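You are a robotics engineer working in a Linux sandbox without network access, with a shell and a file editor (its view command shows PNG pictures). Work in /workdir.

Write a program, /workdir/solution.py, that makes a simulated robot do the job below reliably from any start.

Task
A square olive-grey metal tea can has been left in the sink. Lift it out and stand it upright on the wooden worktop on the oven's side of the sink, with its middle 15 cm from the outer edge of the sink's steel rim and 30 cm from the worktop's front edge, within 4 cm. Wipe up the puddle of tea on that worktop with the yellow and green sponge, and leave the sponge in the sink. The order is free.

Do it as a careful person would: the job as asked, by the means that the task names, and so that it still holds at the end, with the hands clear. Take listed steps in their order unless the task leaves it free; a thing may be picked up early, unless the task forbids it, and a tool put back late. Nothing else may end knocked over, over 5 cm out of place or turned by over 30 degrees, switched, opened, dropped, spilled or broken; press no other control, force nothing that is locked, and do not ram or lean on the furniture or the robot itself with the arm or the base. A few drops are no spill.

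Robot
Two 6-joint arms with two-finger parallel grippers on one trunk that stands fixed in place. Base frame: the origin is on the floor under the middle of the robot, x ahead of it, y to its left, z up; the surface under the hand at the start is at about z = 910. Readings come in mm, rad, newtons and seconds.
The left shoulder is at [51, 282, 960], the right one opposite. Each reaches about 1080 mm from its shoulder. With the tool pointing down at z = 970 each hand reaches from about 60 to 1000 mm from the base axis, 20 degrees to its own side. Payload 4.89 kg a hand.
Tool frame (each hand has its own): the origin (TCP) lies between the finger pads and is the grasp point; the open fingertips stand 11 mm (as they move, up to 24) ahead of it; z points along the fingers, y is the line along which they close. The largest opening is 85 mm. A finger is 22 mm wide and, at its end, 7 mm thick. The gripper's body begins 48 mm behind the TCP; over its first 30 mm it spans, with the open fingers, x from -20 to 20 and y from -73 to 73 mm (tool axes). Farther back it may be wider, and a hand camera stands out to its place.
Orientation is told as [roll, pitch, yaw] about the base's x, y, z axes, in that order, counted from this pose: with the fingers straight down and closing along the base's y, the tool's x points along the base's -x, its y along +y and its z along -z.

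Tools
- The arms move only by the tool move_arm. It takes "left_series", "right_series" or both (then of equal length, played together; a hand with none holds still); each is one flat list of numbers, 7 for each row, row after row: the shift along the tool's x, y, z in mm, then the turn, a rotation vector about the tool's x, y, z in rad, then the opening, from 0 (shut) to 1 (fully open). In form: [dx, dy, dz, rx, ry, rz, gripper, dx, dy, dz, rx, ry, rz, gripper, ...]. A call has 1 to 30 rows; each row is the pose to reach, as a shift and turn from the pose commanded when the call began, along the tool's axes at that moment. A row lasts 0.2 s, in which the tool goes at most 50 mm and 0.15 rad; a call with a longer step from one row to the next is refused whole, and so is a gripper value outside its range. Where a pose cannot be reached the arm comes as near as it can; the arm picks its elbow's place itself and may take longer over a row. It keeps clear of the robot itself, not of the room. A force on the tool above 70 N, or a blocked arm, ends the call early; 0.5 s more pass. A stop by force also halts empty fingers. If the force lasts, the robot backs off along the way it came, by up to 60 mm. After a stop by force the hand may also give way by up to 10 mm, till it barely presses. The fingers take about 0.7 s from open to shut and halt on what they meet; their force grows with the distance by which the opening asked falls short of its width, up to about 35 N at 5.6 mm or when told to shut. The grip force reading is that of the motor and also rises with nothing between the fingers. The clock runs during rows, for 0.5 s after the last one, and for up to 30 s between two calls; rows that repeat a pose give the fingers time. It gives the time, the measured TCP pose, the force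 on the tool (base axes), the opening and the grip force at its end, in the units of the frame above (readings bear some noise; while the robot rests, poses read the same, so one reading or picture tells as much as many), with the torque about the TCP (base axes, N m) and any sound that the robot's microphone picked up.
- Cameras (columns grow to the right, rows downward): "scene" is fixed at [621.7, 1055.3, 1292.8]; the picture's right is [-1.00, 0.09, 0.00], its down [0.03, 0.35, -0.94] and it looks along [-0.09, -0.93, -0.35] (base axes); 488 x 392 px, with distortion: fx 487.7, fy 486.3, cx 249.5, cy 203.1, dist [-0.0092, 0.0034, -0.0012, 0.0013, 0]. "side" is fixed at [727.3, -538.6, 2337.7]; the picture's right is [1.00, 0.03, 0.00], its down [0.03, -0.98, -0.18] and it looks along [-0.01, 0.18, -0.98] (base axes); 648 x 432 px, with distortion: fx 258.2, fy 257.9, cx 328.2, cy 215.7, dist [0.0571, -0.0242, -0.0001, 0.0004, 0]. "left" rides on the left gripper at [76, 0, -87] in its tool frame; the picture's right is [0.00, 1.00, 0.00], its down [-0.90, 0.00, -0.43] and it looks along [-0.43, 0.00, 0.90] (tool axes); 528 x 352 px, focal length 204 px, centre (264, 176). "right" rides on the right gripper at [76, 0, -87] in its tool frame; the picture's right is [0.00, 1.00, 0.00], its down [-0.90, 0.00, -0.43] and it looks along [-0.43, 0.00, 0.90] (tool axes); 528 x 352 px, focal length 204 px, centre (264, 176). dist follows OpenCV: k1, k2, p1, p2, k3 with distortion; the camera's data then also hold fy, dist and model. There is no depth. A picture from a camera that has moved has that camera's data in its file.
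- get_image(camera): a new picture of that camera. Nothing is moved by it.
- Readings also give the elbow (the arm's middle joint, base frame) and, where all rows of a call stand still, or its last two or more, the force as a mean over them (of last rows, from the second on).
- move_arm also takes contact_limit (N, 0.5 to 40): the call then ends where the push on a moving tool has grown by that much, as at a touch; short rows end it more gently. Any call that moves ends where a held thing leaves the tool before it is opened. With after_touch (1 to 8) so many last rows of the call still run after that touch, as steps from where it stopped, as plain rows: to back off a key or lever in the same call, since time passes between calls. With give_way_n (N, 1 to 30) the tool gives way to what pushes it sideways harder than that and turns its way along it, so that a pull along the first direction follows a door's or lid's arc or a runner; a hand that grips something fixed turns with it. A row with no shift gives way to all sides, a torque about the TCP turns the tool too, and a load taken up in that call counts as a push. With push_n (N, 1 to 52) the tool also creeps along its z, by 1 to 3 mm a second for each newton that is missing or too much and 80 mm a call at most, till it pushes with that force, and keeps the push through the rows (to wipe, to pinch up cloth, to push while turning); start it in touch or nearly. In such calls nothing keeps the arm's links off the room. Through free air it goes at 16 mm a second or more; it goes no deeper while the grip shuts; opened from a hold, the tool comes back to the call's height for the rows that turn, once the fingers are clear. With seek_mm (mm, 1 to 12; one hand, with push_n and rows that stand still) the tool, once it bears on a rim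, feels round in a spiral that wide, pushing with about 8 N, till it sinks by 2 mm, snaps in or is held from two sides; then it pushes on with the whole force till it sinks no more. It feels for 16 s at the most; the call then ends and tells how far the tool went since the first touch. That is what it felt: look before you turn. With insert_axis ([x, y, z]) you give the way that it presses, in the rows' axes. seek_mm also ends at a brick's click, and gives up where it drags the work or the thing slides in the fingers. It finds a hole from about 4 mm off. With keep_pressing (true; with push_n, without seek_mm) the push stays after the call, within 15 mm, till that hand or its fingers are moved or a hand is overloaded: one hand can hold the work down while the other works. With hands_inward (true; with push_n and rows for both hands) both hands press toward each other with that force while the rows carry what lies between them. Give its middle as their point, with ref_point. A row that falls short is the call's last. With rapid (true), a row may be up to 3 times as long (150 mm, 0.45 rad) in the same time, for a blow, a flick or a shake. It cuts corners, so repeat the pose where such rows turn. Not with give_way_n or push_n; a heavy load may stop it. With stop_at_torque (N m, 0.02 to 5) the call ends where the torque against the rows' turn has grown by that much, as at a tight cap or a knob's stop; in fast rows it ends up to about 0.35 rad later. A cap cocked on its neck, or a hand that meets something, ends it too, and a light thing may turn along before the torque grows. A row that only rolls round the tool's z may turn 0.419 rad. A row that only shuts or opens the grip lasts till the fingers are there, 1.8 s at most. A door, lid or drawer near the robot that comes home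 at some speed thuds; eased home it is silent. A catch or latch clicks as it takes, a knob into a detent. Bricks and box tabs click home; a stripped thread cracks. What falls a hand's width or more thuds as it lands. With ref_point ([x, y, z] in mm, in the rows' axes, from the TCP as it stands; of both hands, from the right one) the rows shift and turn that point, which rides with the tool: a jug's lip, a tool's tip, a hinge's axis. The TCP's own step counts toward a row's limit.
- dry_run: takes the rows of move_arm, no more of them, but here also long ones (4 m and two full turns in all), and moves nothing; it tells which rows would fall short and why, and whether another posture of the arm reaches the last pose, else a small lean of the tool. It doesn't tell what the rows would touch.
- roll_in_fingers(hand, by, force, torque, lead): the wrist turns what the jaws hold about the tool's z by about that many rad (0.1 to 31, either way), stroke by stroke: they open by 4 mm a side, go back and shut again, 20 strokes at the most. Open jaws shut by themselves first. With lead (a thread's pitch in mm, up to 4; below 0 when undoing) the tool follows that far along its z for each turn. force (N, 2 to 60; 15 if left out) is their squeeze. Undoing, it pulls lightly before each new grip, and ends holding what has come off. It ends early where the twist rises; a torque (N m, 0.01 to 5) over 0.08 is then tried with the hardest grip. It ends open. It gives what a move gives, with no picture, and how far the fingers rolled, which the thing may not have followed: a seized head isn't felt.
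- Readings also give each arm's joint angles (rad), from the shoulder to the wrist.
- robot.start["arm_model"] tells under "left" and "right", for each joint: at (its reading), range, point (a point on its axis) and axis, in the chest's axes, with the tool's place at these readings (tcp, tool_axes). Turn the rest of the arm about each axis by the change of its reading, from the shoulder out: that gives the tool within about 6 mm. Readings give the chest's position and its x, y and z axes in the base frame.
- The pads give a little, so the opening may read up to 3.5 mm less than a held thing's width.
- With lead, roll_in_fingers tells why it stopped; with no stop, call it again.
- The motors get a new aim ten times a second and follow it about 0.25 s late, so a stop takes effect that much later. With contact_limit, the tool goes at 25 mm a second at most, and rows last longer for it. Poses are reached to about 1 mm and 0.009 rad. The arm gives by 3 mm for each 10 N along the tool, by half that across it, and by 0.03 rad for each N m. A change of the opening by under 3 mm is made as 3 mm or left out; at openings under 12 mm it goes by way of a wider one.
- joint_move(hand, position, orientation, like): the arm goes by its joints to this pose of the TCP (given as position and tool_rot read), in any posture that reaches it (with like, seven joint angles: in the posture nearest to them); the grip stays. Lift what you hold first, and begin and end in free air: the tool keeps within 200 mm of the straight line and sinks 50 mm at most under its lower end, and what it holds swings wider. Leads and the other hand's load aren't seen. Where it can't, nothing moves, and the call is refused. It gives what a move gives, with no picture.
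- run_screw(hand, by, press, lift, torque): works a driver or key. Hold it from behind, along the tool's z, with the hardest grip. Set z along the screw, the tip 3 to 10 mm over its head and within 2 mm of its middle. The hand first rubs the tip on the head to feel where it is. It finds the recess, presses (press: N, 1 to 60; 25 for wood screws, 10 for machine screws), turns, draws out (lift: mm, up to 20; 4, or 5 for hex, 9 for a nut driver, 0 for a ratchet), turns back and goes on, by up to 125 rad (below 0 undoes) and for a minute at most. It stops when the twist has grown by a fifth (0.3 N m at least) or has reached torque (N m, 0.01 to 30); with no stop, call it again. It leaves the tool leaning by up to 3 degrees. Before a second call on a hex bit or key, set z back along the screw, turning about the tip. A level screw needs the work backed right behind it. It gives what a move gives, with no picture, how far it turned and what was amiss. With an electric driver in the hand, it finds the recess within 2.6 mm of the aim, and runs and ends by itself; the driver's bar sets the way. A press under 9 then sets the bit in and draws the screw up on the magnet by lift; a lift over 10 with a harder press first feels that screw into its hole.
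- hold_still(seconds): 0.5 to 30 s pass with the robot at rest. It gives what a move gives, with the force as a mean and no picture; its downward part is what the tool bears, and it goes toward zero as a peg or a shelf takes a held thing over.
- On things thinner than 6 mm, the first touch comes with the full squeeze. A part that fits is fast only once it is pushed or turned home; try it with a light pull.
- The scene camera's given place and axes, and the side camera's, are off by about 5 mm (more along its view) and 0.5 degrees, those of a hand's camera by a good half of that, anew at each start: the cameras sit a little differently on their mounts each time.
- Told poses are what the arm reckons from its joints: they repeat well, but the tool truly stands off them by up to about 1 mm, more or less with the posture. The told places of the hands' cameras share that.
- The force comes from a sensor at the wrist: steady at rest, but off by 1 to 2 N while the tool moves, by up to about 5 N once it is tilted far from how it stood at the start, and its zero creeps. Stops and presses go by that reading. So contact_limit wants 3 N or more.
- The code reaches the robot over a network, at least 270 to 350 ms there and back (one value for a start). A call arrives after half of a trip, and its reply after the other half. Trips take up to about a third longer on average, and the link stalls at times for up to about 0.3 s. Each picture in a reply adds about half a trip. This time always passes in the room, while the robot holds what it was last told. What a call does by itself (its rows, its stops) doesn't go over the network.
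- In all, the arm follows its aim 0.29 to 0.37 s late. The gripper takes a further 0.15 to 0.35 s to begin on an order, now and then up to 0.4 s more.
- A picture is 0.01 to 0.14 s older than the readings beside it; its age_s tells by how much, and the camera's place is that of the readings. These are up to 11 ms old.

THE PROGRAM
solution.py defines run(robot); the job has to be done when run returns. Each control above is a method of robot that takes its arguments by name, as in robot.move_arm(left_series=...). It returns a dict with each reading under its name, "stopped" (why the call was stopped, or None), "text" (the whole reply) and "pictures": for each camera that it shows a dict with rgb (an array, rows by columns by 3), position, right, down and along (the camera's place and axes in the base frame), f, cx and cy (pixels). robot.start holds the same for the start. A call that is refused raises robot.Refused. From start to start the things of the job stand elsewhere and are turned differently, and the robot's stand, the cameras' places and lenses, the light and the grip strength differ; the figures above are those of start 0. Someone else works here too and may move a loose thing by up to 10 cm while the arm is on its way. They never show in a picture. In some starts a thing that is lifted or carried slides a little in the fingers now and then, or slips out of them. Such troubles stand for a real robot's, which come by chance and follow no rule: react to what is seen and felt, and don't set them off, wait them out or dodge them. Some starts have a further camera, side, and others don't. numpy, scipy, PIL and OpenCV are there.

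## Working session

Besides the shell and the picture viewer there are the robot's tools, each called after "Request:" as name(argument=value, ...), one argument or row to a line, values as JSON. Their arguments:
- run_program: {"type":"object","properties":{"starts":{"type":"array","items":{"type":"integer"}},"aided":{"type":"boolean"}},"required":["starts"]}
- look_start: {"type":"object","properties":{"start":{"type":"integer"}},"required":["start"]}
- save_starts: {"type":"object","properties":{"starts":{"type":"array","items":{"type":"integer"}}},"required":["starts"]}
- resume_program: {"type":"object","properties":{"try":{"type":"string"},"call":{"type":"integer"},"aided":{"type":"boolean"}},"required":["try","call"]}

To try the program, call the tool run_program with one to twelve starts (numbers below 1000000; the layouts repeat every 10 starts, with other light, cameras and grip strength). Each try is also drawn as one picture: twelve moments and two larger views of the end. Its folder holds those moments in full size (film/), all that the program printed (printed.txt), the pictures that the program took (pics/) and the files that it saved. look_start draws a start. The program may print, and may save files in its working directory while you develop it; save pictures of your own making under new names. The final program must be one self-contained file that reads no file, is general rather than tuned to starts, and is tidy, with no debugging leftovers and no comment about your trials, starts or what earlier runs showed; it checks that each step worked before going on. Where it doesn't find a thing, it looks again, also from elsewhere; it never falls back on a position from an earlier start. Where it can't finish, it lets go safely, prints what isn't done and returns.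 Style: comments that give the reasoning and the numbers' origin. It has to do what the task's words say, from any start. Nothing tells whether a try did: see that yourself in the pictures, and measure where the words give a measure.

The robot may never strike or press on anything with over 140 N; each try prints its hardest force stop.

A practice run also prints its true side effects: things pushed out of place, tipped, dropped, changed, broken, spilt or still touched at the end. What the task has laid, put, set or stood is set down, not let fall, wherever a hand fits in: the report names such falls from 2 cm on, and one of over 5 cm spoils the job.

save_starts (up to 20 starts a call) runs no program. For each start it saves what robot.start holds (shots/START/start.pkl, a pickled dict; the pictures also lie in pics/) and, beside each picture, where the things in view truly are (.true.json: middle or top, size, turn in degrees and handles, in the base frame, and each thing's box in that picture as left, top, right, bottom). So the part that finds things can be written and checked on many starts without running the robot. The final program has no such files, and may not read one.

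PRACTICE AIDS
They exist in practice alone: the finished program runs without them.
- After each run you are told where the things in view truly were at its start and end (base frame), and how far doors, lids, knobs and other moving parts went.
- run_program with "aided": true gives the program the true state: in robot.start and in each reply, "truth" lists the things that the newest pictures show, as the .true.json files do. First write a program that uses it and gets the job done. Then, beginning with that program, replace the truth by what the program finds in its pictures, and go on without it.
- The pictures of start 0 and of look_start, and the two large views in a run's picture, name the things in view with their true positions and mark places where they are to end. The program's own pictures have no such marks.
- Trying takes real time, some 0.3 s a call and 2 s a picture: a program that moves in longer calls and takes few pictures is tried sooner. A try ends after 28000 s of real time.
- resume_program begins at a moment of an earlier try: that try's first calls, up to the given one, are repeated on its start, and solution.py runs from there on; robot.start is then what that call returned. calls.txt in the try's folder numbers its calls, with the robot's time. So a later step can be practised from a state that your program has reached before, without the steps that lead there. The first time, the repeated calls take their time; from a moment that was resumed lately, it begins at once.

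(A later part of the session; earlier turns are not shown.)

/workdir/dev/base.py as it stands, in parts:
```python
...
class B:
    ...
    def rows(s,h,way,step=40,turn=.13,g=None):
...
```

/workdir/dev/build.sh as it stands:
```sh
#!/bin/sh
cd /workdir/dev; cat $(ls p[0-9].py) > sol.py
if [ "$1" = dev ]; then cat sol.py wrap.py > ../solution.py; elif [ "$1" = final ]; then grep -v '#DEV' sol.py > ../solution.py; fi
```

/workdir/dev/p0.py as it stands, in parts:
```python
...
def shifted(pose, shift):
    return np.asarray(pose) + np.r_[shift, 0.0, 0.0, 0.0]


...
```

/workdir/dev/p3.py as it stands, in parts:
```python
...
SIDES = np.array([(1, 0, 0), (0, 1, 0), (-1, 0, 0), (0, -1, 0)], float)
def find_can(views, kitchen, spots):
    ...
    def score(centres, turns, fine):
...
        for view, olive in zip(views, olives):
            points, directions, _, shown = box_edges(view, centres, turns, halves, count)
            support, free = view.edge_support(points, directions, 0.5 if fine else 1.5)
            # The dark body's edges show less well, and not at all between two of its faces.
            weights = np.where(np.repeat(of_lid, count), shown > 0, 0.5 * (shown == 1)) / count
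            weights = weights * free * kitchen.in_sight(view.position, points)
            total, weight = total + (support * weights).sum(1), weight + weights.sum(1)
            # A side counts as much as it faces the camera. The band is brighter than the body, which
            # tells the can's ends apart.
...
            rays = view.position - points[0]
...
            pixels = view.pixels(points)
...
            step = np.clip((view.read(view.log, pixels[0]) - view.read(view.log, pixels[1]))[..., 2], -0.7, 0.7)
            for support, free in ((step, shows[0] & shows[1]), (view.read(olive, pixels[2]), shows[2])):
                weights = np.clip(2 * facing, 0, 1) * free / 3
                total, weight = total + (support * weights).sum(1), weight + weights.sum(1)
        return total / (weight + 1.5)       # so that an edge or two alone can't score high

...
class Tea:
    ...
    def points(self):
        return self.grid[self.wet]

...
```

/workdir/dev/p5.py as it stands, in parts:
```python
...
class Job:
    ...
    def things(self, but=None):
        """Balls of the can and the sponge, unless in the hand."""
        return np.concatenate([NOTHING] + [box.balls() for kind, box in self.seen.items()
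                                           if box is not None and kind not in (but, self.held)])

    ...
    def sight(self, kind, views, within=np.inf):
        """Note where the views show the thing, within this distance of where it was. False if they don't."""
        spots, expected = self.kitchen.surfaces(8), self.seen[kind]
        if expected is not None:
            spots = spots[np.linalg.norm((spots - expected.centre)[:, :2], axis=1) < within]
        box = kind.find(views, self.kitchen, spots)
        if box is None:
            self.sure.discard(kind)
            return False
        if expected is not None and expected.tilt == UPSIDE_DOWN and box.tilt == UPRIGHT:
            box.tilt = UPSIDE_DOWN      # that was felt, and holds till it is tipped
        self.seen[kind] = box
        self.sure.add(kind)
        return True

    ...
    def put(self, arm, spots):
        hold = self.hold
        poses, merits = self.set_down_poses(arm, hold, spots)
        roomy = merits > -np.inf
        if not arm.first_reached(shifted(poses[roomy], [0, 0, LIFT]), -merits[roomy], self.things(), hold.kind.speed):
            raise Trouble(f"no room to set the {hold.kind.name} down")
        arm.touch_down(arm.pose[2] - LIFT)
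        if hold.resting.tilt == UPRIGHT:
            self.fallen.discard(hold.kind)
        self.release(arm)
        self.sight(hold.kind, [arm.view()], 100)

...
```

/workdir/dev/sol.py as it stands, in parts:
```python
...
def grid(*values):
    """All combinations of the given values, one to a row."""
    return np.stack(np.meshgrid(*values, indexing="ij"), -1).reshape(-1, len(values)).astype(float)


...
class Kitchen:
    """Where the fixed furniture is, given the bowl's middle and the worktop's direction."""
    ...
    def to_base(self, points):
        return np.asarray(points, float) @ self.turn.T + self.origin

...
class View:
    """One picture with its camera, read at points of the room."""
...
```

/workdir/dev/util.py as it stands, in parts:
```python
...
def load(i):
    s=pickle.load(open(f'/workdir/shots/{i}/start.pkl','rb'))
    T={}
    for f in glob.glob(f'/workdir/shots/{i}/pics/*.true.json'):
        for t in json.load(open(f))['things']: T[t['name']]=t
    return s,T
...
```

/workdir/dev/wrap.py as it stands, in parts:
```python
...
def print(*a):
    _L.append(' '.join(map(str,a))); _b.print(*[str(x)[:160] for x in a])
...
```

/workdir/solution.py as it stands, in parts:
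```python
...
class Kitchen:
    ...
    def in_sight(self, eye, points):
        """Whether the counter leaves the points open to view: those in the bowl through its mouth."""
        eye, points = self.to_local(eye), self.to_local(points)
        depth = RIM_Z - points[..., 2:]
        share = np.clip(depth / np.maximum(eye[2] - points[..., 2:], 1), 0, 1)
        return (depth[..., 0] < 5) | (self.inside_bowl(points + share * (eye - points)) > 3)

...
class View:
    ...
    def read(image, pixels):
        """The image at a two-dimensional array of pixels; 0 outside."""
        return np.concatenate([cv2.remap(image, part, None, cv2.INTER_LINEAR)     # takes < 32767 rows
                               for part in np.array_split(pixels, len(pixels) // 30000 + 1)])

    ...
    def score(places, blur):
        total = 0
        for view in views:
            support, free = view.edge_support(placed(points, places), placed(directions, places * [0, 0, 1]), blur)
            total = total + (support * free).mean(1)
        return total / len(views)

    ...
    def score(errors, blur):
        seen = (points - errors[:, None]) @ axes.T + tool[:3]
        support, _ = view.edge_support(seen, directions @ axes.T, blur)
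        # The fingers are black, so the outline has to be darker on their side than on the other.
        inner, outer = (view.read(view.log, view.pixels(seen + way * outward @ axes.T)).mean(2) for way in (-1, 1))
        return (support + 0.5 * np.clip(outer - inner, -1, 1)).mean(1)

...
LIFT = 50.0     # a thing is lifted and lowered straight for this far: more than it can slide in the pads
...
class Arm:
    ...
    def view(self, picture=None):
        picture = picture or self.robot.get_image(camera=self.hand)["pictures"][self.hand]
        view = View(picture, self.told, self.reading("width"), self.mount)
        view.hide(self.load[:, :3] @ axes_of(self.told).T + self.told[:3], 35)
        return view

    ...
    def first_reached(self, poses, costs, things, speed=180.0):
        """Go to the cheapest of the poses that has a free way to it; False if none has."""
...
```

Request:
run_program(
  starts=[27,25,28],
  aided=true,
)

```text
start 27: the program ran to its end; ended at 361 s after 135 calls; force stops 0; side effects: none; picture: runs/023_start27/film.png
truly, at the start (base frame, mm): olive tea tin middle [685.0, 298.0, 787.0], turned -74.0 degrees; right kitchen unit worktop top [638.0, -597.0, 910.0], turned -90.0 degrees; sponge middle [593.0, -551.0, 926.0]; sink bowl inside top [643.0, 300.0, 740.0], turned -90.0 degrees; tap spout middle [800.0, 300.0, 1182.0], turned to 0.0 degrees (shut 0.0, open 60.0); oven mode dial middle [315.0, -195.0, 806.0], turned to 0.0 degrees (shut 0.0, open 270.0); oven temperature dial middle [315.0, -535.0, 806.0], turned to 0.0 degrees (shut 0.0, open 260.0); tea towel middle [500.0, -731.0, 913.0], its own corners [[667.0, -846.0, 911.0], [665.0, -841.0, 913.0], [659.0, -842.0, 914.0], [654.0, -842.0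, 916.0]], 26% lying open
truly, at the end (base frame, mm): olive tea tin middle [628.0, -118.0, 957.0], turned 120.0 degrees; right kitchen unit worktop top [638.0, -597.0, 910.0], turned -90.0 degrees; sponge middle [577.0, 180.0, 756.0]; sink bowl inside top [643.0, 300.0, 740.0], turned -90.0 degrees; oven temperature dial middle [315.0, -535.0, 806.0], turned to 0.0 degrees (shut 0.0, open 260.0); bar of soap middle [510.0, 710.0, 925.0], turned 100.0 degrees; tea towel middle [500.0, -731.0, 913.0], its own corners [[667.0, -846.0, 911.0], [665.0, -841.0, 913.0], [659.0, -842.0, 914.0], [654.0, -842.0, 916.0]], 26% lying open
truly, parts that move: tap spout turns from 0 (shut) to 60 (open) degrees: 0 at the start, 0 to 0 on the way, 0 at the end; oven mode dial turns from 0 (shut) to 270 (open) degrees: 0 at the start, 0 to 0 on the way, 0 at the end; oven temperature dial turns from 0 (shut) to 260 (open) degrees: 0 at the start, 0 to 0 on the way, 0 at the end; tap lever turns from 0 (shut) to 40 (open) degrees: -0 at the start, -0 to -0 on the way, -0 at the end; oven door turns from 0 (shut) to 88 (open) degrees: -0 at the start, -0 to -0 on the way, -0 at the end
The can isn't as it was expected: planning anew.
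DROP at [  16. -254. 1039.] -> [ 110. -115.  778.] {'tilt': 89}
Trouble: the right hand has lost what it held
Trouble: neither hand could get at the can
believed upside down 180
The job is done.
calls 135 t 361.3 cpu 52 wipes 1 goal [ 630. -119.  910.] sinkq 0.26

start 25: the program ran to its end; ended at 271 s after 103 calls; force stops 0; side effects: none; picture: runs/023_start25/film.png
truly, at the start (base frame, mm): olive tea tin middle [612.0, 251.0, 787.0], turned 105.0 degrees; right kitchen unit worktop top [688.0, -497.0, 910.0], turned -90.0 degrees; sponge middle [800.0, -153.0, 926.0]; sink bowl inside top [693.0, 400.0, 740.0], turned -90.0 degrees; oven mode dial middle [365.0, -95.0, 806.0], turned to 0.0 degrees (shut 0.0, open 270.0)
truly, at the end (base frame, mm): olive tea tin middle [680.0, -20.0, 957.0], turned 180.0 degrees; right kitchen unit worktop top [688.0, -497.0, 910.0], turned -90.0 degrees; sponge middle [784.0, 250.0, 756.0]; sink bowl inside top [693.0, 400.0, 740.0], turned -90.0 degrees; oven temperature dial middle [365.0, -435.0, 806.0], turned to 0.0 degrees (shut 0.0, open 260.0); tea towel middle [550.0, -632.0, 913.0], its own corners [[717.0, -746.0, 911.0], [715.0, -741.0, 913.0], [708.0, -742.0, 914.0], [704.0, -742.0, 916.0]], 26% lying open
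truly, parts that move: oven mode dial turns from 0 (shut) to 270 (open) degrees: 0 at the start, 0 to 0 on the way, 0 at the end; oven temperature dial turns from 0 (shut) to 260 (open) degrees: 0 at the start, 0 to 0 on the way, 0 at the end; tap spout turns from 0 (shut) to 60 (open) degrees: 0 at the start, 0 to 0 on the way, 0 at the end; tap lever turns from 0 (shut) to 40 (open) degrees: -0 at the start, -0 to -0 on the way, -0 at the end; oven door turns from 0 (shut) to 88 (open) degrees: -0 at the start, -0 to -0 on the way, -0 at the end
DROP at [ -25. -273. 1038.] -> [  96. -124.  819.] {'tilt': 1}
Trouble: the left hand has lost what it held
The can isn't as it was expected: planning anew.
Trouble: the can isn't where it was
Trouble: the can isn't where it was
The job is done.
calls 103 t 271.1 cpu 54 wipes 1 goal [680. -20. 910.] sinkq 0.29

start 28: the program ran to its end; ended at 199 s after 74 calls; force stops 0; side effects: none; picture: runs/023_start28/film.png
truly, at the start (base frame, mm): olive tea tin middle [616.0, -238.0, 787.0], turned 11.0 degrees; right kitchen unit worktop top [738.0, -1197.0, 910.0], turned -90.0 degrees; sponge middle [731.0, -1050.0, 926.0]; sink bowl inside top [743.0, -300.0, 740.0], turned -90.0 degrees; bar of soap middle [610.0, 110.0, 925.0], turned 100.0 degrees
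truly, at the end (base frame, mm): olive tea tin middle [725.0, -720.0, 957.0], turned 14.0 degrees; right kitchen unit worktop top [738.0, -1197.0, 910.0], turned -90.0 degrees; sponge middle [836.0, -220.0, 756.0]; sink bowl inside top [743.0, -300.0, 740.0], turned -90.0 degrees; mug middle [570.0, 470.0, 957.0], turned 90.0 degrees
truly, parts that move: tap spout turns from 0 (shut) to 60 (open) degrees: 0 at the start, 0 to 0 on the way, 0 at the end; tap lever turns from 0 (shut) to 40 (open) degrees: -0 at the start, -0 to -0 on the way, -0 at the end; oven mode dial turns from 0 (shut) to 270 (open) degrees: 0 at the start, 0 to 0 on the way, 0 at the end; oven temperature dial turns from 0 (shut) to 260 (open) degrees: 0 at the start, 0 to 0 on the way, 0 at the end; oven door turns from 0 (shut) to 88 (open) degrees: -0 at the start, -0 to -0 on the way, -0 at the end; left kitchen unit sink cupboard door turns from 0 (shut) to 94 (open) degrees: 0 at the start, 0 to 0 on the way, 0 at the end; right kitchen unit sink cupboard door turns from 0 (shut) to 94 (open) degrees: 0 at the start, 0 to 0 on the way, 0 at the end
DROP at [ -77. -167. 1034.] -> [-118. -124.  787.] {'tilt': 0}
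Trouble: the right hand has lost what it held
The job is done.
calls 74 t 199.2 cpu 36 wipes 1 goal [ 728. -720.  910.] sinkq 0.29
```

```bash
cd /workdir/dev && cat p3.py
```

```text
def find_front_edge(views, kitchen):
    """x of the worktop's front edge beside the sink; None if it isn't in view.

    It is the first long line ahead of the rim: farther out come the oven's handle and the floor.
    """
    xs = np.arange(RIM_FRONT - 25, RIM_FRONT - 170, -1)
    lines = kitchen.to_base(grid(xs, np.arange(-700, -100, 10), [WORKTOP_Z])).reshape(len(xs), -1, 3)
    total, count = 0, 0
    for view in views:
        sides = [view.pixels(lines + way * kitchen.turn[:, 0]) for way in (-3, 3)]
        free = np.minimum(*[view.read(view.free, side) for side in sides]) > 0.99
        step = np.linalg.norm(view.read(view.log, sides[0]) - view.read(view.log, sides[1]), axis=2)
        total, count = total + (step * free).sum(1), count + free.sum(1)
    clear = total / np.maximum(count, 20) > 0.3     # the joints between the staves reach half of that
    return xs[np.argmax(clear)] - 3 if clear.any() else None


class Box:
    """The can or the sponge, by the middle of its foot, its yaw, its half sizes and its tilt.

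    The tilt is about its own y, so a lying can has its lid toward its yaw.
    """

    def __init__(self, foot, yaw, half, tilt=UPRIGHT):
        self.yaw, self.half, self.tilt = yaw, half, tilt
        self.height = 2 * half[0 if tilt == LYING else 2]
        self.centre = np.add(foot, [0, 0, self.height / 2])
        # The jaws close along its y, and it is the same to them after this turn.
        self.symmetry = np.pi / 2 if half[0] == half[1] and tilt != LYING else np.pi

    def grip_point(self, depth):
        """The point this deep under its top; if it lies, also this deep under its lid."""
        toward_lid = self.half[2] - depth if self.tilt == LYING else 0
        return self.centre + turn_z(self.yaw) @ [toward_lid, 0, self.height / 2 - depth]

    def balls(self):
        return box_balls(self.centre, turn_z(self.yaw) @ turn_y(self.tilt), self.half)

    def in_sink(self):
        return self.centre[2] < RIM_Z


# A box's twelve edges: -1 or 1 tells on which sides each one lies, 0 along which axis it runs.
EDGES = np.array([np.roll([0, a, b], k) for k in range(3) for a in (-1, 1) for b in (-1, 1)], float)
ALONG = 1 - np.abs(EDGES)
ROUNDING = 6.0      # radius of the can's and the sponge's edges


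def box_edges(view, centres, turns, halves, count):
    """Points on the edges of boxes where this camera sees them curve away.

    For each box and point it gives the place, the edge's direction, the outward direction in the
    picture, and how many of the edge's two faces show: with one, it is part of the outline.
    """
    eye = np.einsum("nji,nj->ni", turns, view.position - centres)[:, None]
    cores = EDGES * (halves - ROUNDING)
    outward = np.cross(ALONG, eye - cores)
    outward *= np.sign((outward * EDGES).sum(2, keepdims=True)) / np.linalg.norm(outward, axis=2, keepdims=True)
    shown = (EDGES * eye > halves).sum(2)
    middles = cores + ROUNDING * np.where((shown == 2)[..., None], EDGES * 0.7, outward)
    shares = (2 * np.arange(count) + 1 - count) / count
    points = middles[:, :, None] + (ALONG * (halves - ROUNDING))[:, None] * shares[:, None]
    back = turns.transpose(0, 2, 1)
    return (points.reshape(len(centres), -1, 3) @ back + centres[:, None], np.repeat(ALONG, count, 0) @ back,
            np.repeat(outward, count, 1) @ back, np.repeat(shown, count, 1))


def best_box(score, spots, half, tilt, yaws):
    """The box with this tilt that fits best, and its score: tries the spots and yaws, then refines a few."""
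    raised = Box(np.zeros(3), 0, half, tilt).centre

    def scores(feet, yaws, fine):
        return score(feet + raised, turn_z(yaws) @ turn_y(tilt), fine)

    rough = np.array([scores(spots, np.full(len(spots), yaw), False) for yaw in yaws])
    left, found = rough.max(0), []
    for _ in range(5):
        k = np.argmax(left)
        left[np.linalg.norm(spots - spots[k], axis=1) < 20] = -np.inf
        z = spots[k, 2]
        (x, y, yaw), quality = climb(lambda places: scores(places * [1, 1, 0] + [0, 0, z], places[:, 2], True),
                                     [*spots[k, :2], yaws[np.argmax(rough[:, k])]], (3, 3, 0.05), 4)
        found.append((Box([x, y, z], yaw, half, tilt), quality))
    return max(found, key=lambda fit: fit[1])


SIDES = np.array([(1, 0, 0), (0, 1, 0), (-1, 0, 0), (0, -1, 0)], float)


def find_can(views, kitchen, spots):
    """The can, if it stands or lies on one of the spots: mostly by its edges, as its lid mirrors all colours."""
    of_lid = EDGES[:, 2] > 0
    halves = CAN - np.where(of_lid[:, None], [0.5, 0.5, 0], [2.7, 2.7, 0])  # the lid laps over the body
    # Points on each side in three rows: on the lid's band, which is 11 mm high, next to it and farther down.
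    rows = np.array([[37 * side + np.cross(side, [0, 0, way]) + [0, 0, z] for side in SIDES for way in (-20, 0, 20)]
                     for z in (41, 27, -5)])
    # The body is darker than the picture at large, with a green of 0 to 0.1: that rules out the
    # sponge and the red towel, whose chequer has edges everywhere.
    olives = [np.clip(np.median(view.log.mean(2)) - view.log.mean(2), -0.7, 0.7)
              - np.clip(10 * np.abs(view.green - 0.05) - 1, 0, 2) for view in views]

    def score(centres, turns, fine):
        count, total, weight = (8 if fine else 3), 0, 0
        for view, olive in zip(views, olives):
            points, directions, _, shown = box_edges(view, centres, turns, halves, count)
            support, free = view.edge_support(points, directions, 0.5 if fine else 1.5)
            # The dark body's edges show less well, and not at all between two of its faces.
            weights = np.where(np.repeat(of_lid, count), shown > 0, 0.5 * (shown == 1)) / count
            weights = weights * free * kitchen.in_sight(view.position, points)
            total, weight = total + (support * weights).sum(1), weight + weights.sum(1)
            # A side counts as much as it faces the camera. The band is brighter than the body, which
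            # tells the can's ends apart.
            points = rows[:, None] @ turns.transpose(0, 2, 1) + centres[:, None]
            rays = view.position - points[0]
            facing = (rays * (np.repeat(SIDES, 3, 0) @ turns.transpose(0, 2, 1))).sum(2) / np.linalg.norm(rays, axis=2)
            pixels = view.pixels(points)
            shows = kitchen.in_sight(view.position, points) & (np.array([view.read(view.free, at) for at in pixels]) > 0.99)
            step = np.clip((view.read(view.log, pixels[0]) - view.read(view.log, pixels[1]))[..., 2], -0.7, 0.7)
            for support, free in ((step, shows[0] & shows[1]), (view.read(olive, pixels[2]), shows[2])):
                weights = np.clip(2 * facing, 0, 1) * free / 3
                total, weight = total + (support * weights).sum(1), weight + weights.sum(1)
        return total / (weight + 1.5)       # so that an edge or two alone can't score high

    find_can.score = score #DEV
    spots = spots[np.any([view.read(view.free, view.pixels(spots[None] + [0, 0, 45]))[0] > 0 for view in views], 0)]
    if not len(spots):
        return None
    fits = [best_box(score, spots, CAN, tilt, np.radians(np.arange(0, 360 if tilt == LYING else 90, 10)))
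            for tilt in (UPRIGHT, LYING, UPSIDE_DOWN)]
    box, quality = max(fits, key=lambda fit: fit[1])
    if box.tilt == UPSIDE_DOWN:     # the two ways of standing score too much alike: the grip tells them apart
        box.tilt = UPRIGHT
    best_box.q = quality; best_box.fits = fits #DEV
    # The can scores 0.4 to 0.65; the drain and the bowl's corners seldom pass 0.3.
    return box if quality > 0.34 else None


def find_sponge(views, kitchen, spots):
    """The sponge, if it lies on one of the spots: the box whose outline just holds its colours."""
    coloured = [np.clip((view.green - 0.12) / 0.1, 0, 1) for view in views]

    def score(centres, turns, fine):
        total, weight = 0, 0
        for view, colour in zip(views, coloured):
            points, _, outward, shown = box_edges(view, centres, turns, SPONGE, 6)
            inner, outer = (view.pixels(points + way * outward * (3 if fine else 7)) for way in (-1, 1))
            weights = ((shown == 1) * kitchen.in_sight(view.position, points)
                       * (np.minimum(view.read(view.free, inner), view.read(view.free, outer)) > 0.99)) / 6
            step = view.read(colour, inner) - view.read(colour, outer)
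            total, weight = total + (step * weights).sum(1), weight + weights.sum(1)
        return total / (weight + 1.5)

    middles = spots[None] + [0, 0, SPONGE[2]]
    likely = np.any([view.read(view.green * view.free, view.pixels(middles))[0] > 0.2 for view in views], axis=0)
    if not likely.any():
        return None
    box, quality = best_box(score, spots[likely], SPONGE, UPRIGHT, np.radians(np.arange(0, 180, 15)))
    best_box.q = quality #DEV
    return box if quality > 0.35 else None


class Tea:
    """Which points of the oven's worktop are wet. Once seen wet, a point counts so until it is seen dry."""

    STEP = 3.0

    def __init__(self, kitchen):
        xs, ys = np.arange(-300, WALL_X - 20, self.STEP), np.arange(-1000, -RIM_SIDE - 6, self.STEP)
        self.grid = kitchen.to_base(grid(xs, ys, [WORKTOP_Z])).reshape(len(xs), -1, 3)
        self.wet = np.zeros(self.grid.shape[:2], bool)
        self.reach = None       # the puddle as it was found and as far as wiping may smear it

    def points(self):
        return self.grid[self.wet]

    def lack_of_blue(self, view):
        """How much less blue than the wood round it each point is; -inf where that can't be seen.

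        Tea takes 15 to 30 % of the blue, while grain and shadow dim blue and green alike.
        """
        pixels = view.pixels(self.grid)
        free = ndimage.binary_erosion(view.read(view.free, pixels) > 0.99, iterations=2, border_value=1)
        if not free.any():
            return np.full(free.shape, -np.inf)
        colour = view.read(view.log, pixels)
        blue = ndimage.gaussian_filter(colour[..., 2] - colour[..., 1], 1.0)
        blue -= np.median(blue[free])
        # Gloss and light tint the wood too, but over wide areas: so compare within 180 mm as well.
        # What isn't wood is filled with a chequer of extremes, which leaves a median as it is.
        chequer = 255 * (np.indices(free.shape).sum(0) % 2)
        levels = np.where(free & (blue < 0.08), np.clip(128 + 200 * blue, 0, 255), chequer)
        around = (cv2.medianBlur(levels.astype(np.uint8), 61) - 128.0) / 200
        lack = np.minimum(around, 0) - blue
        # The sponge's yellow lacks far more blue than tea does, and tints the wood beside it.
        sponge = (lack > 0.4) | (view.read(view.green, pixels) > 0.27)
        return np.where(free & ~ndimage.binary_dilation(sponge, iterations=8), lack, -np.inf)

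    def update(self, views):
        # Tea doesn't show where it mirrors the window, so it is enough that one view shows it.
        lack = np.max([self.lack_of_blue(view) for view in views], axis=0)
        # A patch reaches as far as some blue is lacking; its size is the area where much is.
        patches, count = ndimage.label(lack > 0.07)
        sizes = np.bincount(patches[lack > 0.12], minlength=count + 1) * self.STEP ** 2
        if self.reach is None:
            if sizes.max() < 600:       # square mm: less is no puddle
                return
            self.reach = ndimage.distance_transform_edt(patches != np.argmax(sizes)) * self.STEP < 80
        self.wet = ((sizes > 60)[patches] & self.reach) | (self.wet & np.isinf(lack))
```

```bash
cd /workdir/dev && python - <<'EOF'
def sub(f,a,b):
    s=open(f).read(); assert s.count(a)==1,(f,a,s.count(a)); open(f,'w').write(s.replace(a,b))
sub('p3.py','''            rays = view.position - points[0]
            facing = (rays * (np.repeat(SIDES, 3, 0) @ turns.transpose(0, 2, 1))).sum(2) / np.linalg.norm(rays, axis=2)
            pixels = view.pixels(points)
            shows = kitchen.in_sight(view.position, points) & (np.array([view.read(view.free, at) for at in pixels]) > 0.99)
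''','''            rays = view.position - points[0]
            facing = (rays * (np.repeat(SIDES, 3, 0) @ back)).sum(2) / np.linalg.norm(rays, axis=2)
            pixels = view.pixels(points)
            shows = np.array([view.read(view.free, at) > 0.99 for at in pixels])
            shows &= kitchen.in_sight(view.position, points)
''')
sub('p3.py','''            points = rows[:, None] @ turns.transpose(0, 2, 1) + centres[:, None]
''','''            points = rows[:, None] @ back + centres[:, None]
''')
sub('p3.py','''        count, total, weight = (8 if fine else 3), 0, 0
        for view, olive''','''        count, back, total, weight = (8 if fine else 3), turns.transpose(0, 2, 1), 0, 0
        for view, olive''')
EOF
./build.sh final; cd ..; wc -l solution.py; awk 'length>116{print FILENAME": "FNR": "length}' solution.py; grep -n -i -E 'DEV|pickle|open\(|truth|start [0-9]|trial|debug|earlier|\btry\b|\btries\b' solution.py; python -m pyflakes solution.py 2>&1 | head; python -c "import solution; print('imports')"
```

```text
1244 solution.py
solution.py: 1117: 118
86:        trials = best + offsets * steps
87:        scores = score(trials)
88:        best, steps = trials[np.argmax(scores)], steps / 2
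433:    """The box with this tilt that fits best, and its score: tries the spots and yaws, then refines a few."""
1094:        # The fingers pass the can by 3.5 mm on each side. If one lands on it, try just beside.
1210:            try:
python3.13: No module named pyflakes
imports
```

```bash
cd /workdir/dev && python - <<'EOF'
def sub(f,a,b):
    s=open(f).read(); assert s.count(a)==1,(f,a,s.count(a)); open(f,'w').write(s.replace(a,b))
sub('p0.py','''        trials = best + offsets * steps
        scores = score(trials)
        best, steps = trials[np.argmax(scores)], steps / 2
''','''        nearby = best + offsets * steps
        scores = score(nearby)
        best, steps = nearby[np.argmax(scores)], steps / 2
''')
sub('p5.py','''        box = kind.find(views, self.kitchen, spots)
''','''        box = kind.find(views, self.kitchen, spots) if len(spots) else None
''')
sub('p5.py','''        roomy = merits > -np.inf
        if not arm.first_reached(shifted(poses[roomy], [0, 0, LIFT]), -merits[roomy], self.things(), hold.kind.speed):
''','''        above, roomy = shifted(poses, [0, 0, LIFT]), merits > -np.inf
        if not arm.first_reached(above[roomy], -merits[roomy], self.things(), hold.kind.speed):
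''')
EOF
./build.sh final; cat t_ba.py; ls ../runs/023_start28/pics | head -40; cat ../runs/023_start28/pics/$(ls ../runs/023_start28/pics | grep json | head -1); ls ../runs/023_start28/film; md5sum ../solution.py
```

```text
from data import *
import sys
R=runs(sys.argv[1]); tiles=[]
for name,L in R.items():
    K=kit(L)
    for k in (4,-2):
        e=L[k]; v=mkview(e)
        xs=np.arange(-300,-40,1.4); ys=np.arange(-715,-455,1.4)
        P=K.to_base(grid(xs,ys,[910])).reshape(len(xs),-1,3); px=v.pixels(P)
        im=v.read(v.rgb,px); free=v.read(v.free,px)>.99
        im=(im*150/np.median(im[...,1][free])*[1,1,1]).clip(0,255).astype(np.uint8) if False else im.astype(np.uint8)
        im[~free]//=3
        im=np.ascontiguousarray(im); cv2.putText(im,f'{name[9:]}:{"before" if k>0 else "after"}',(2,12),0,.45,(255,255,0),1)
        tiles.append(im)
cols=10
while len(tiles)%cols: tiles.append(0*tiles[0])
cv2.imwrite('c.png',np.vstack([np.hstack(tiles[k:k+cols]) for k in range(0,len(tiles),cols)])[...,::-1])
000_left.json
000_left.png
000_right.json
000_right.png
000_scene.json
000_scene.png
000_side.json
000_side.png
004_right.json
004_right.png
008_right.json
008_right.png
011_right.json
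011_right.png
013_right.json
013_right.png
016_right.json
016_right.png
038_right.json
038_right.png
048_right.json
048_right.png
051_right.json
051_right.png
060_right.json
060_right.png
065_right.json
065_right.png
067_right.json
067_right.png
070_right.json
070_right.png
084_right.json
084_right.png
088_right.json
088_right.png
091_right.json
091_right.png
094_right.json
094_right.png
{"position": [305.1, -66.4, 1293.9], "right": [-0.0015, 1.0, 0.0019], "down": [0.9029, 0.0006, 0.4299], "along": [0.4299, 0.0023, -0.9029], "f": 204.4, "cx": 264.0, "cy": 176.0, "age_s": 0.035}00_0s.png
01_15s.png
02_46s.png
03_59s.png
04_71s.png
05_83s.png
06_99s.png
07_112s.png
08_136s.png
09_152s.png
10_182s.png
11_199s.png
b37bd87d9b961d09ebd0510b32b9695e  ../solution.py
```

Request:
run_program(
  starts=[92,93,94,95,96,97,98,99,100,101],
)

```text
start 92: the program ran to its end; ended at 159 s after 60 calls; force stops 0; side effects: none; picture: runs/024_start92/film.png
truly, at the start (base frame, mm): olive tea tin middle [606.0, 409.0, 787.0], turned 140.0 degrees; right kitchen unit worktop top [688.0, -547.0, 910.0], turned -90.0 degrees; sponge middle [757.0, -268.0, 926.0]; sink bowl inside top [693.0, 350.0, 740.0], turned -90.0 degrees; tap spout middle [850.0, 350.0, 1182.0], turned to 0.0 degrees (shut 0.0, open 60.0); oven mode dial middle [365.0, -145.0, 806.0], turned to 0.0 degrees (shut 0.0, open 270.0); tap lever middle [928.0, 290.0, 982.0], turned to -0.0 degrees (shut 0.0, open 40.0)
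truly, at the end (base frame, mm): olive tea tin middle [675.0, -66.0, 957.0], turned 120.0 degrees; right kitchen unit worktop top [688.0, -547.0, 910.0], turned -90.0 degrees; sponge middle [663.0, 232.0, 756.0]; sink bowl inside top [693.0, 350.0, 740.0], turned -90.0 degrees; oven temperature dial middle [365.0, -485.0, 806.0], turned to 0.0 degrees (shut 0.0, open 260.0); tea towel middle [550.0, -682.0, 913.0], its own corners [[717.0, -796.0, 911.0], [715.0, -791.0, 913.0], [708.0, -792.0, 914.0], [704.0, -792.0, 916.0]], 26% lying open
truly, parts that move: tap spout turns from 0 (shut) to 60 (open) degrees: 0 at the start, 0 to 0 on the way, 0 at the end; oven mode dial turns from 0 (shut) to 270 (open) degrees: 0 at the start, 0 to 0 on the way, 0 at the end; tap lever turns from 0 (shut) to 40 (open) degrees: -0 at the start, -0 to -0 on the way, -0 at the end; oven temperature dial turns from 0 (shut) to 260 (open) degrees: 0 at the start, 0 to 0 on the way, 0 at the end; oven door turns from 0 (shut) to 88 (open) degrees: -0 at the start, -0 to -0 on the way, -0 at the end
The job is done.

start 93: the program ran to its end; ended at 197 s after 72 calls; force stops 0; side effects: none; picture: runs/024_start93/film.png
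truly, at the start (base frame, mm): olive tea tin middle [632.0, 286.0, 787.0], turned 116.0 degrees; right kitchen unit worktop top [688.0, -447.0, 910.0], turned -90.0 degrees; sponge middle [617.0, -351.0, 926.0]; sink bowl inside top [693.0, 450.0, 740.0], turned -90.0 degrees; tap spout middle [850.0, 450.0, 1182.0], turned to 0.0 degrees (shut 0.0, open 60.0); tap lever middle [928.0, 391.0, 982.0], turned to -0.0 degrees (shut 0.0, open 40.0); oven mode dial middle [365.0, -45.0, 806.0], turned to 0.0 degrees (shut 0.0, open 270.0)
truly, at the end (base frame, mm): olive tea tin middle [679.0, 29.0, 957.0], turned 120.0 degrees; right kitchen unit worktop top [688.0, -447.0, 910.0], turned -90.0 degrees; sponge middle [634.0, 530.0, 756.0]; sink bowl inside top [693.0, 450.0, 740.0], turned -90.0 degrees; tea towel middle [550.0, -581.0, 913.0], its own corners [[717.0, -695.0, 911.0], [715.0, -691.0, 913.0], [709.0, -692.0, 914.0], [704.0, -692.0, 916.0]], 26% lying open; oven temperature dial middle [365.0, -385.0, 806.0], turned to 0.0 degrees (shut 0.0, open 260.0)
truly, parts that move: tap spout turns from 0 (shut) to 60 (open) degrees: 0 at the start, 0 to 0 on the way, 0 at the end; tap lever turns from 0 (shut) to 40 (open) degrees: -0 at the start, -0 to -0 on the way, -0 at the end; oven mode dial turns from 0 (shut) to 270 (open) degrees: 0 at the start, 0 to 0 on the way, 0 at the end; oven temperature dial turns from 0 (shut) to 260 (open) degrees: 0 at the start, 0 to 0 on the way, 0 at the end; oven door turns from 0 (shut) to 88 (open) degrees: -0 at the start, -0 to -0 on the way, -0 at the end
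The job is done.

start 94: the program ran to its end; ended at 171 s after 65 calls; force stops 0; side effects: none; picture: runs/024_start94/film.png
truly, at the start (base frame, mm): olive tea tin middle [669.0, 419.0, 787.0], turned 26.0 degrees; right kitchen unit worktop top [688.0, -497.0, 910.0], turned -90.0 degrees; sponge middle [444.0, -363.0, 926.0]; sink bowl inside top [693.0, 400.0, 740.0], turned -90.0 degrees; oven mode dial middle [365.0, -95.0, 806.0], turned to 0.0 degrees (shut 0.0, open 270.0); tap spout middle [850.0, 400.0, 1182.0], turned to 0.0 degrees (shut 0.0, open 60.0)
truly, at the end (base frame, mm): olive tea tin middle [680.0, -17.0, 957.0], turned 29.0 degrees; right kitchen unit worktop top [688.0, -497.0, 910.0], turned -90.0 degrees; sponge middle [783.0, 283.0, 756.0]; sink bowl inside top [693.0, 400.0, 740.0], turned -90.0 degrees; oven temperature dial middle [365.0, -435.0, 806.0], turned to 0.0 degrees (shut 0.0, open 260.0); tea towel middle [550.0, -632.0, 913.0], its own corners [[717.0, -746.0, 911.0], [715.0, -741.0, 913.0], [708.0, -742.0, 914.0], [704.0, -742.0, 916.0]], 26% lying open
truly, parts that move: oven mode dial turns from 0 (shut) to 270 (open) degrees: 0 at the start, 0 to 0 on the way, 0 at the end; tap spout turns from 0 (shut) to 60 (open) degrees: 0 at the start, 0 to 0 on the way, 0 at the end; oven temperature dial turns from 0 (shut) to 260 (open) degrees: 0 at the start, 0 to 0 on the way, 0 at the end; tap lever turns from 0 (shut) to 40 (open) degrees: -0 at the start, -0 to -0 on the way, -0 at the end; oven door turns from 0 (shut) to 88 (open) degrees: -0 at the start, -0 to -0 on the way, -0 at the end
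The can isn't as it was expected: planning anew.
The job is done.

start 95: the program ran to its end; ended at 165 s after 62 calls; force stops 0; side effects: none; picture: runs/024_start95/film.png
truly, at the start (base frame, mm): olive tea tin middle [612.0, 251.0, 787.0], turned 105.0 degrees; right kitchen unit worktop top [688.0, -497.0, 910.0], turned -90.0 degrees; sponge middle [800.0, -153.0, 926.0]; sink bowl inside top [693.0, 400.0, 740.0], turned -90.0 degrees; oven mode dial middle [365.0, -95.0, 806.0], turned to 0.0 degrees (shut 0.0, open 270.0); tap spout middle [850.0, 400.0, 1182.0], turned to 0.0 degrees (shut 0.0, open 60.0)
truly, at the end (base frame, mm): olive tea tin middle [680.0, -26.0, 957.0], turned 105.0 degrees; right kitchen unit worktop top [688.0, -497.0, 910.0], turned -90.0 degrees; sponge middle [787.0, 274.0, 756.0]; sink bowl inside top [693.0, 400.0, 740.0], turned -90.0 degrees; oven temperature dial middle [365.0, -435.0, 806.0], turned to 0.0 degrees (shut 0.0, open 260.0); tea towel middle [550.0, -632.0, 913.0], its own corners [[717.0, -746.0, 911.0], [715.0, -741.0, 913.0], [708.0, -742.0, 914.0], [704.0, -742.0, 916.0]], 26% lying open
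truly, parts that move: oven mode dial turns from 0 (shut) to 270 (open) degrees: 0 at the start, 0 to 0 on the way, 0 at the end; tap spout turns from 0 (shut) to 60 (open) degrees: 0 at the start, 0 to 0 on the way, 0 at the end; oven temperature dial turns from 0 (shut) to 260 (open) degrees: 0 at the start, 0 to 0 on the way, 0 at the end; tap lever turns from 0 (shut) to 40 (open) degrees: -0 at the start, -0 to -0 on the way, -0 at the end; oven door turns from 0 (shut) to 88 (open) degrees: -0 at the start, -0 to -0 on the way, -0 at the end; right kitchen unit sink cupboard door turns from 0 (shut) to 94 (open) degrees: 0 at the start, 0 to 0 on the way, 0 at the end
The job is done.

start 96: the program ran to its end; ended at 170 s after 63 calls; force stops 0; side effects: none; picture: runs/024_start96/film.png
truly, at the start (base frame, mm): olive tea tin middle [844.0, 227.0, 787.0], turned 47.0 degrees; right kitchen unit worktop top [738.0, -547.0, 910.0], turned -90.0 degrees; sponge middle [816.0, -351.0, 926.0]; sink bowl inside top [743.0, 350.0, 740.0], turned -90.0 degrees; oven mode dial middle [415.0, -145.0, 806.0], turned to 0.0 degrees (shut 0.0, open 270.0); tap spout middle [900.0, 350.0, 1182.0], turned to 0.0 degrees (shut 0.0, open 60.0); oven temperature dial middle [415.0, -485.0, 806.0], turned to 0.0 degrees (shut 0.0, open 260.0)
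truly, at the end (base frame, mm): olive tea tin middle [729.0, -70.0, 957.0], turned 45.0 degrees; right kitchen unit worktop top [738.0, -547.0, 910.0], turned -90.0 degrees; sponge middle [651.0, 230.0, 756.0]; sink bowl inside top [743.0, 350.0, 740.0], turned -90.0 degrees; oven temperature dial middle [415.0, -485.0, 806.0], turned to 0.0 degrees (shut 0.0, open 260.0)
truly, parts that move: oven mode dial turns from 0 (shut) to 270 (open) degrees: 0 at the start, 0 to 0 on the way, 0 at the end; tap spout turns from 0 (shut) to 60 (open) degrees: 0 at the start, 0 to 0 on the way, 0 at the end; oven temperature dial turns from 0 (shut) to 260 (open) degrees: 0 at the start, 0 to 0 on the way, 0 at the end; tap lever turns from 0 (shut) to 40 (open) degrees: -0 at the start, -0 to -0 on the way, -0 at the end; oven door turns from 0 (shut) to 88 (open) degrees: -0 at the start, -0 to -0 on the way, -0 at the end
The job is done.

start 97: the program ran to its end; ended at 169 s after 64 calls; force stops 0; side effects: none; picture: runs/024_start97/film.png
truly, at the start (base frame, mm): olive tea tin middle [685.0, 298.0, 787.0], turned -74.0 degrees; right kitchen unit worktop top [638.0, -597.0, 910.0], turned -90.0 degrees; sponge middle [593.0, -551.0, 926.0]; sink bowl inside top [643.0, 300.0, 740.0], turned -90.0 degrees; tap spout middle [800.0, 300.0, 1182.0], turned to 0.0 degrees (shut 0.0, open 60.0); tap lever middle [878.0, 241.0, 982.0], turned to -0.0 degrees (shut 0.0, open 40.0)
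truly, at the end (base frame, mm): olive tea tin middle [630.0, -124.0, 957.0], turned -74.0 degrees; right kitchen unit worktop top [638.0, -597.0, 910.0], turned -90.0 degrees; sponge middle [584.0, 177.0, 756.0]; sink bowl inside top [643.0, 300.0, 740.0], turned -90.0 degrees; oven temperature dial middle [315.0, -535.0, 806.0], turned to 0.0 degrees (shut 0.0, open 260.0); bar of soap middle [510.0, 710.0, 925.0], turned 100.0 degrees; tea towel middle [500.0, -731.0, 913.0], its own corners [[667.0, -846.0, 911.0], [665.0, -841.0, 913.0], [659.0, -842.0, 914.0], [654.0, -842.0, 916.0]], 26% lying open
truly, parts that move: tap spout turns from 0 (shut) to 60 (open) degrees: 0 at the start, 0 to 0 on the way, 0 at the end; tap lever turns from 0 (shut) to 40 (open) degrees: -0 at the start, -0 to -0 on the way, -0 at the end; oven mode dial turns from 0 (shut) to 270 (open) degrees: 0 at the start, 0 to 0 on the way, 0 at the end; oven door turns from 0 (shut) to 88 (open) degrees: -0 at the start, -0 to -0 on the way, -0 at the end; oven temperature dial turns from 0 (shut) to 260 (open) degrees: 0 at the start, 0 to 0 on the way, 0 at the end
The can isn't as it was expected: planning anew.
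The job is done.

start 98: the program ran to its end; ended at 153 s after 58 calls; force stops 0; side effects: none; picture: runs/024_start98/film.png
truly, at the start (base frame, mm): olive tea tin middle [616.0, -238.0, 787.0], turned 11.0 degrees; right kitchen unit worktop top [738.0, -1197.0, 910.0], turned -90.0 degrees; sponge middle [731.0, -1050.0, 926.0]; sink bowl inside top [743.0, -300.0, 740.0], turned -90.0 degrees; bar of soap middle [610.0, 110.0, 925.0], turned 100.0 degrees; oven mode dial middle [415.0, -795.0, 806.0], turned to 0.0 degrees (shut 0.0, open 270.0)
truly, at the end (base frame, mm): olive tea tin middle [727.0, -722.0, 957.0], turned 16.0 degrees; right kitchen unit worktop top [738.0, -1197.0, 910.0], turned -90.0 degrees; sponge middle [835.0, -225.0, 756.0]; sink bowl inside top [743.0, -300.0, 740.0], turned -90.0 degrees; mug middle [570.0, 470.0, 957.0], turned 90.0 degrees
truly, parts that move: oven mode dial turns from 0 (shut) to 270 (open) degrees: 0 at the start, 0 to 0 on the way, 0 at the end; tap spout turns from 0 (shut) to 60 (open) degrees: 0 at the start, 0 to 0 on the way, 0 at the end; tap lever turns from 0 (shut) to 40 (open) degrees: -0 at the start, -0 to -0 on the way, -0 at the end; oven temperature dial turns from 0 (shut) to 260 (open) degrees: 0 at the start, 0 to 0 on the way, 0 at the end; oven door turns from 0 (shut) to 88 (open) degrees: -0 at the start, -0 to -0 on the way, -0 at the end; left kitchen unit sink cupboard door turns from 0 (shut) to 94 (open) degrees: 0 at the start, 0 to 0 on the way, 0 at the end
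The job is done.

start 99: the program ran to its end; ended at 175 s after 62 calls; force stops 0; side effects: none; picture: runs/024_start99/film.png
truly, at the start (base frame, mm): olive tea tin middle [862.0, 268.0, 787.0], turned -40.0 degrees; right kitchen unit worktop top [738.0, -597.0, 910.0], turned -90.0 degrees; sponge middle [589.0, -426.0, 926.0]; sink bowl inside top [743.0, 300.0, 740.0], turned -90.0 degrees; oven mode dial middle [415.0, -195.0, 806.0], turned to 0.0 degrees (shut 0.0, open 270.0); oven temperature dial middle [415.0, -535.0, 806.0], turned to 0.0 degrees (shut 0.0, open 260.0)
truly, at the end (base frame, mm): olive tea tin middle [729.0, -122.0, 957.0], turned -60.0 degrees; right kitchen unit worktop top [738.0, -597.0, 910.0], turned -90.0 degrees; sponge middle [649.0, 179.0, 756.0]; sink bowl inside top [743.0, 300.0, 740.0], turned -90.0 degrees; oven temperature dial middle [415.0, -535.0, 806.0], turned to 0.0 degrees (shut 0.0, open 260.0)
truly, parts that move: oven mode dial turns from 0 (shut) to 270 (open) degrees: 0 at the start, 0 to 0 on the way, 0 at the end; oven temperature dial turns from 0 (shut) to 260 (open) degrees: 0 at the start, 0 to 0 on the way, 0 at the end; tap spout turns from 0 (shut) to 60 (open) degrees: 0 at the start, 0 to 0 on the way, 0 at the end; tap lever turns from 0 (shut) to 40 (open) degrees: -0 at the start, -0 to -0 on the way, -0 at the end; oven door turns from 0 (shut) to 88 (open) degrees: -0 at the start, -0 to -0 on the way, -0 at the end; right kitchen unit sink cupboard door turns from 0 (shut) to 94 (open) degrees: 0 at the start, 0 to 0 on the way, 0 at the end
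The job is done.

start 100: the program ran to its end; ended at 155 s after 58 calls; force stops 0; side effects: none; picture: runs/024_start100/film.png
truly, at the start (base frame, mm): olive tea tin middle [578.0, 302.0, 787.0], turned 177.0 degrees; right kitchen unit worktop top [638.0, -547.0, 910.0], turned -90.0 degrees; sponge middle [624.0, -180.0, 926.0]; sink bowl inside top [643.0, 350.0, 740.0], turned -90.0 degrees; tap spout middle [800.0, 350.0, 1182.0], turned to 0.0 degrees (shut 0.0, open 60.0); oven mode dial middle [315.0, -145.0, 806.0], turned to 0.0 degrees (shut 0.0, open 270.0); tap lever middle [878.0, 290.0, 982.0], turned to -0.0 degrees (shut 0.0, open 40.0)
truly, at the end (base frame, mm): olive tea tin middle [629.0, -68.0, 957.0], turned 180.0 degrees; right kitchen unit worktop top [638.0, -547.0, 910.0], turned -90.0 degrees; sponge middle [737.0, 228.0, 756.0]; sink bowl inside top [643.0, 350.0, 740.0], turned -90.0 degrees; oven temperature dial middle [315.0, -485.0, 806.0], turned to 0.0 degrees (shut 0.0, open 260.0); tea towel middle [500.0, -682.0, 913.0], its own corners [[667.0, -796.0, 911.0], [665.0, -791.0, 913.0], [658.0, -792.0, 914.0], [654.0, -792.0, 916.0]], 26% lying open; bar of soap middle [510.0, 760.0, 925.0], turned 100.0 degrees
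truly, parts that move: tap spout turns from 0 (shut) to 60 (open) degrees: 0 at the start, 0 to 0 on the way, 0 at the end; oven mode dial turns from 0 (shut) to 270 (open) degrees: 0 at the start, 0 to 0 on the way, 0 at the end; tap lever turns from 0 (shut) to 40 (open) degrees: -0 at the start, -0 to -0 on the way, -0 at the end; oven temperature dial turns from 0 (shut) to 260 (open) degrees: 0 at the start, 0 to 0 on the way, 0 at the end; oven door turns from 0 (shut) to 88 (open) degrees: -0 at the start, -0 to -0 on the way, -0 at the end
The job is done.

start 101: the program ran to its end; ended at 158 s after 61 calls; force stops 0; side effects: none; picture: runs/024_start101/film.png
truly, at the start (base frame, mm): olive tea tin middle [636.0, 400.0, 787.0], turned 111.0 degrees; right kitchen unit worktop top [688.0, -547.0, 910.0], turned -90.0 degrees; sponge middle [660.0, -503.0, 926.0]; sink bowl inside top [693.0, 350.0, 740.0], turned -90.0 degrees; tap spout middle [850.0, 350.0, 1182.0], turned to 0.0 degrees (shut 0.0, open 60.0); oven mode dial middle [365.0, -145.0, 806.0], turned to 0.0 degrees (shut 0.0, open 270.0); tap lever middle [928.0, 290.0, 982.0], turned to -0.0 degrees (shut 0.0, open 40.0)
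truly, at the end (base frame, mm): olive tea tin middle [680.0, -69.0, 957.0], turned 105.0 degrees; right kitchen unit worktop top [688.0, -547.0, 910.0], turned -90.0 degrees; sponge middle [631.0, 232.0, 756.0]; sink bowl inside top [693.0, 350.0, 740.0], turned -90.0 degrees; oven temperature dial middle [365.0, -485.0, 806.0], turned to 0.0 degrees (shut 0.0, open 260.0); tea towel middle [550.0, -682.0, 913.0], its own corners [[717.0, -796.0, 911.0], [715.0, -791.0, 913.0], [708.0, -792.0, 914.0], [704.0, -792.0, 916.0]], 26% lying open
truly, parts that move: tap spout turns from 0 (shut) to 60 (open) degrees: 0 at the start, 0 to 0 on the way, 0 at the end; oven mode dial turns from 0 (shut) to 270 (open) degrees: 0 at the start, 0 to 0 on the way, 0 at the end; tap lever turns from 0 (shut) to 40 (open) degrees: -0 at the start, -0 to -0 on the way, -0 at the end; oven temperature dial turns from 0 (shut) to 260 (open) degrees: 0 at the start, 0 to 0 on the way, 0 at the end; oven door turns from 0 (shut) to 88 (open) degrees: -0 at the start, -0 to -0 on the way, -0 at the end; right kitchen unit sink cupboard door turns from 0 (shut) to 94 (open) degrees: 0 at the start, 0 to 0 on the way, 0 at the end
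The job is done.
```

```bash
cd /workdir/dev && cat > t_ba2.py <<'EOF'
import sys,glob,json,re,os,numpy as np,cv2
from sol import *
BOWL={0:(643,350),1:(693,350),2:(693,350),3:(693,450),4:(693,400),5:(693,400),6:(743,350),7:(643,300),8:(743,-300),9:(743,300)}
tiles=[]
for d in sorted(glob.glob('../runs/'+sys.argv[1]),key=lambda d:int(d.split('start')[1])):
    n=int(d.split('start')[1]); K=Kitchen(*BOWL[n%10],0)
    fs=[f for f in sorted(glob.glob(d+'/pics/*.json')) if not os.path.basename(f).startswith('000')]
    for tag,f in (('before',fs[2]),('after',fs[-2])):
        p=json.load(open(f)); p['rgb']=cv2.imread(f[:-4]+'png')[...,::-1]; v=View(p)
        xs=np.arange(-300,-40,1.4); ys=np.arange(-715,-455,1.4)
        P=K.to_base(grid(xs,ys,[910])).reshape(len(xs),-1,3)
        im=np.ascontiguousarray(v.read(v.rgb,v.pixels(P)).astype(np.uint8))
        cv2.putText(im,f'{n}:{tag}',(2,12),0,.45,(0,0,255),1); tiles.append(im)
cols=8
while len(tiles)%cols: tiles.append(0*tiles[0])
cv2.imwrite('wipes.png',np.vstack([np.hstack(tiles[k:k+cols]) for k in range(0,len(tiles),cols)])[...,::-1])
EOF
python t_ba2.py '024_start*'
```

```text
(no output)
```

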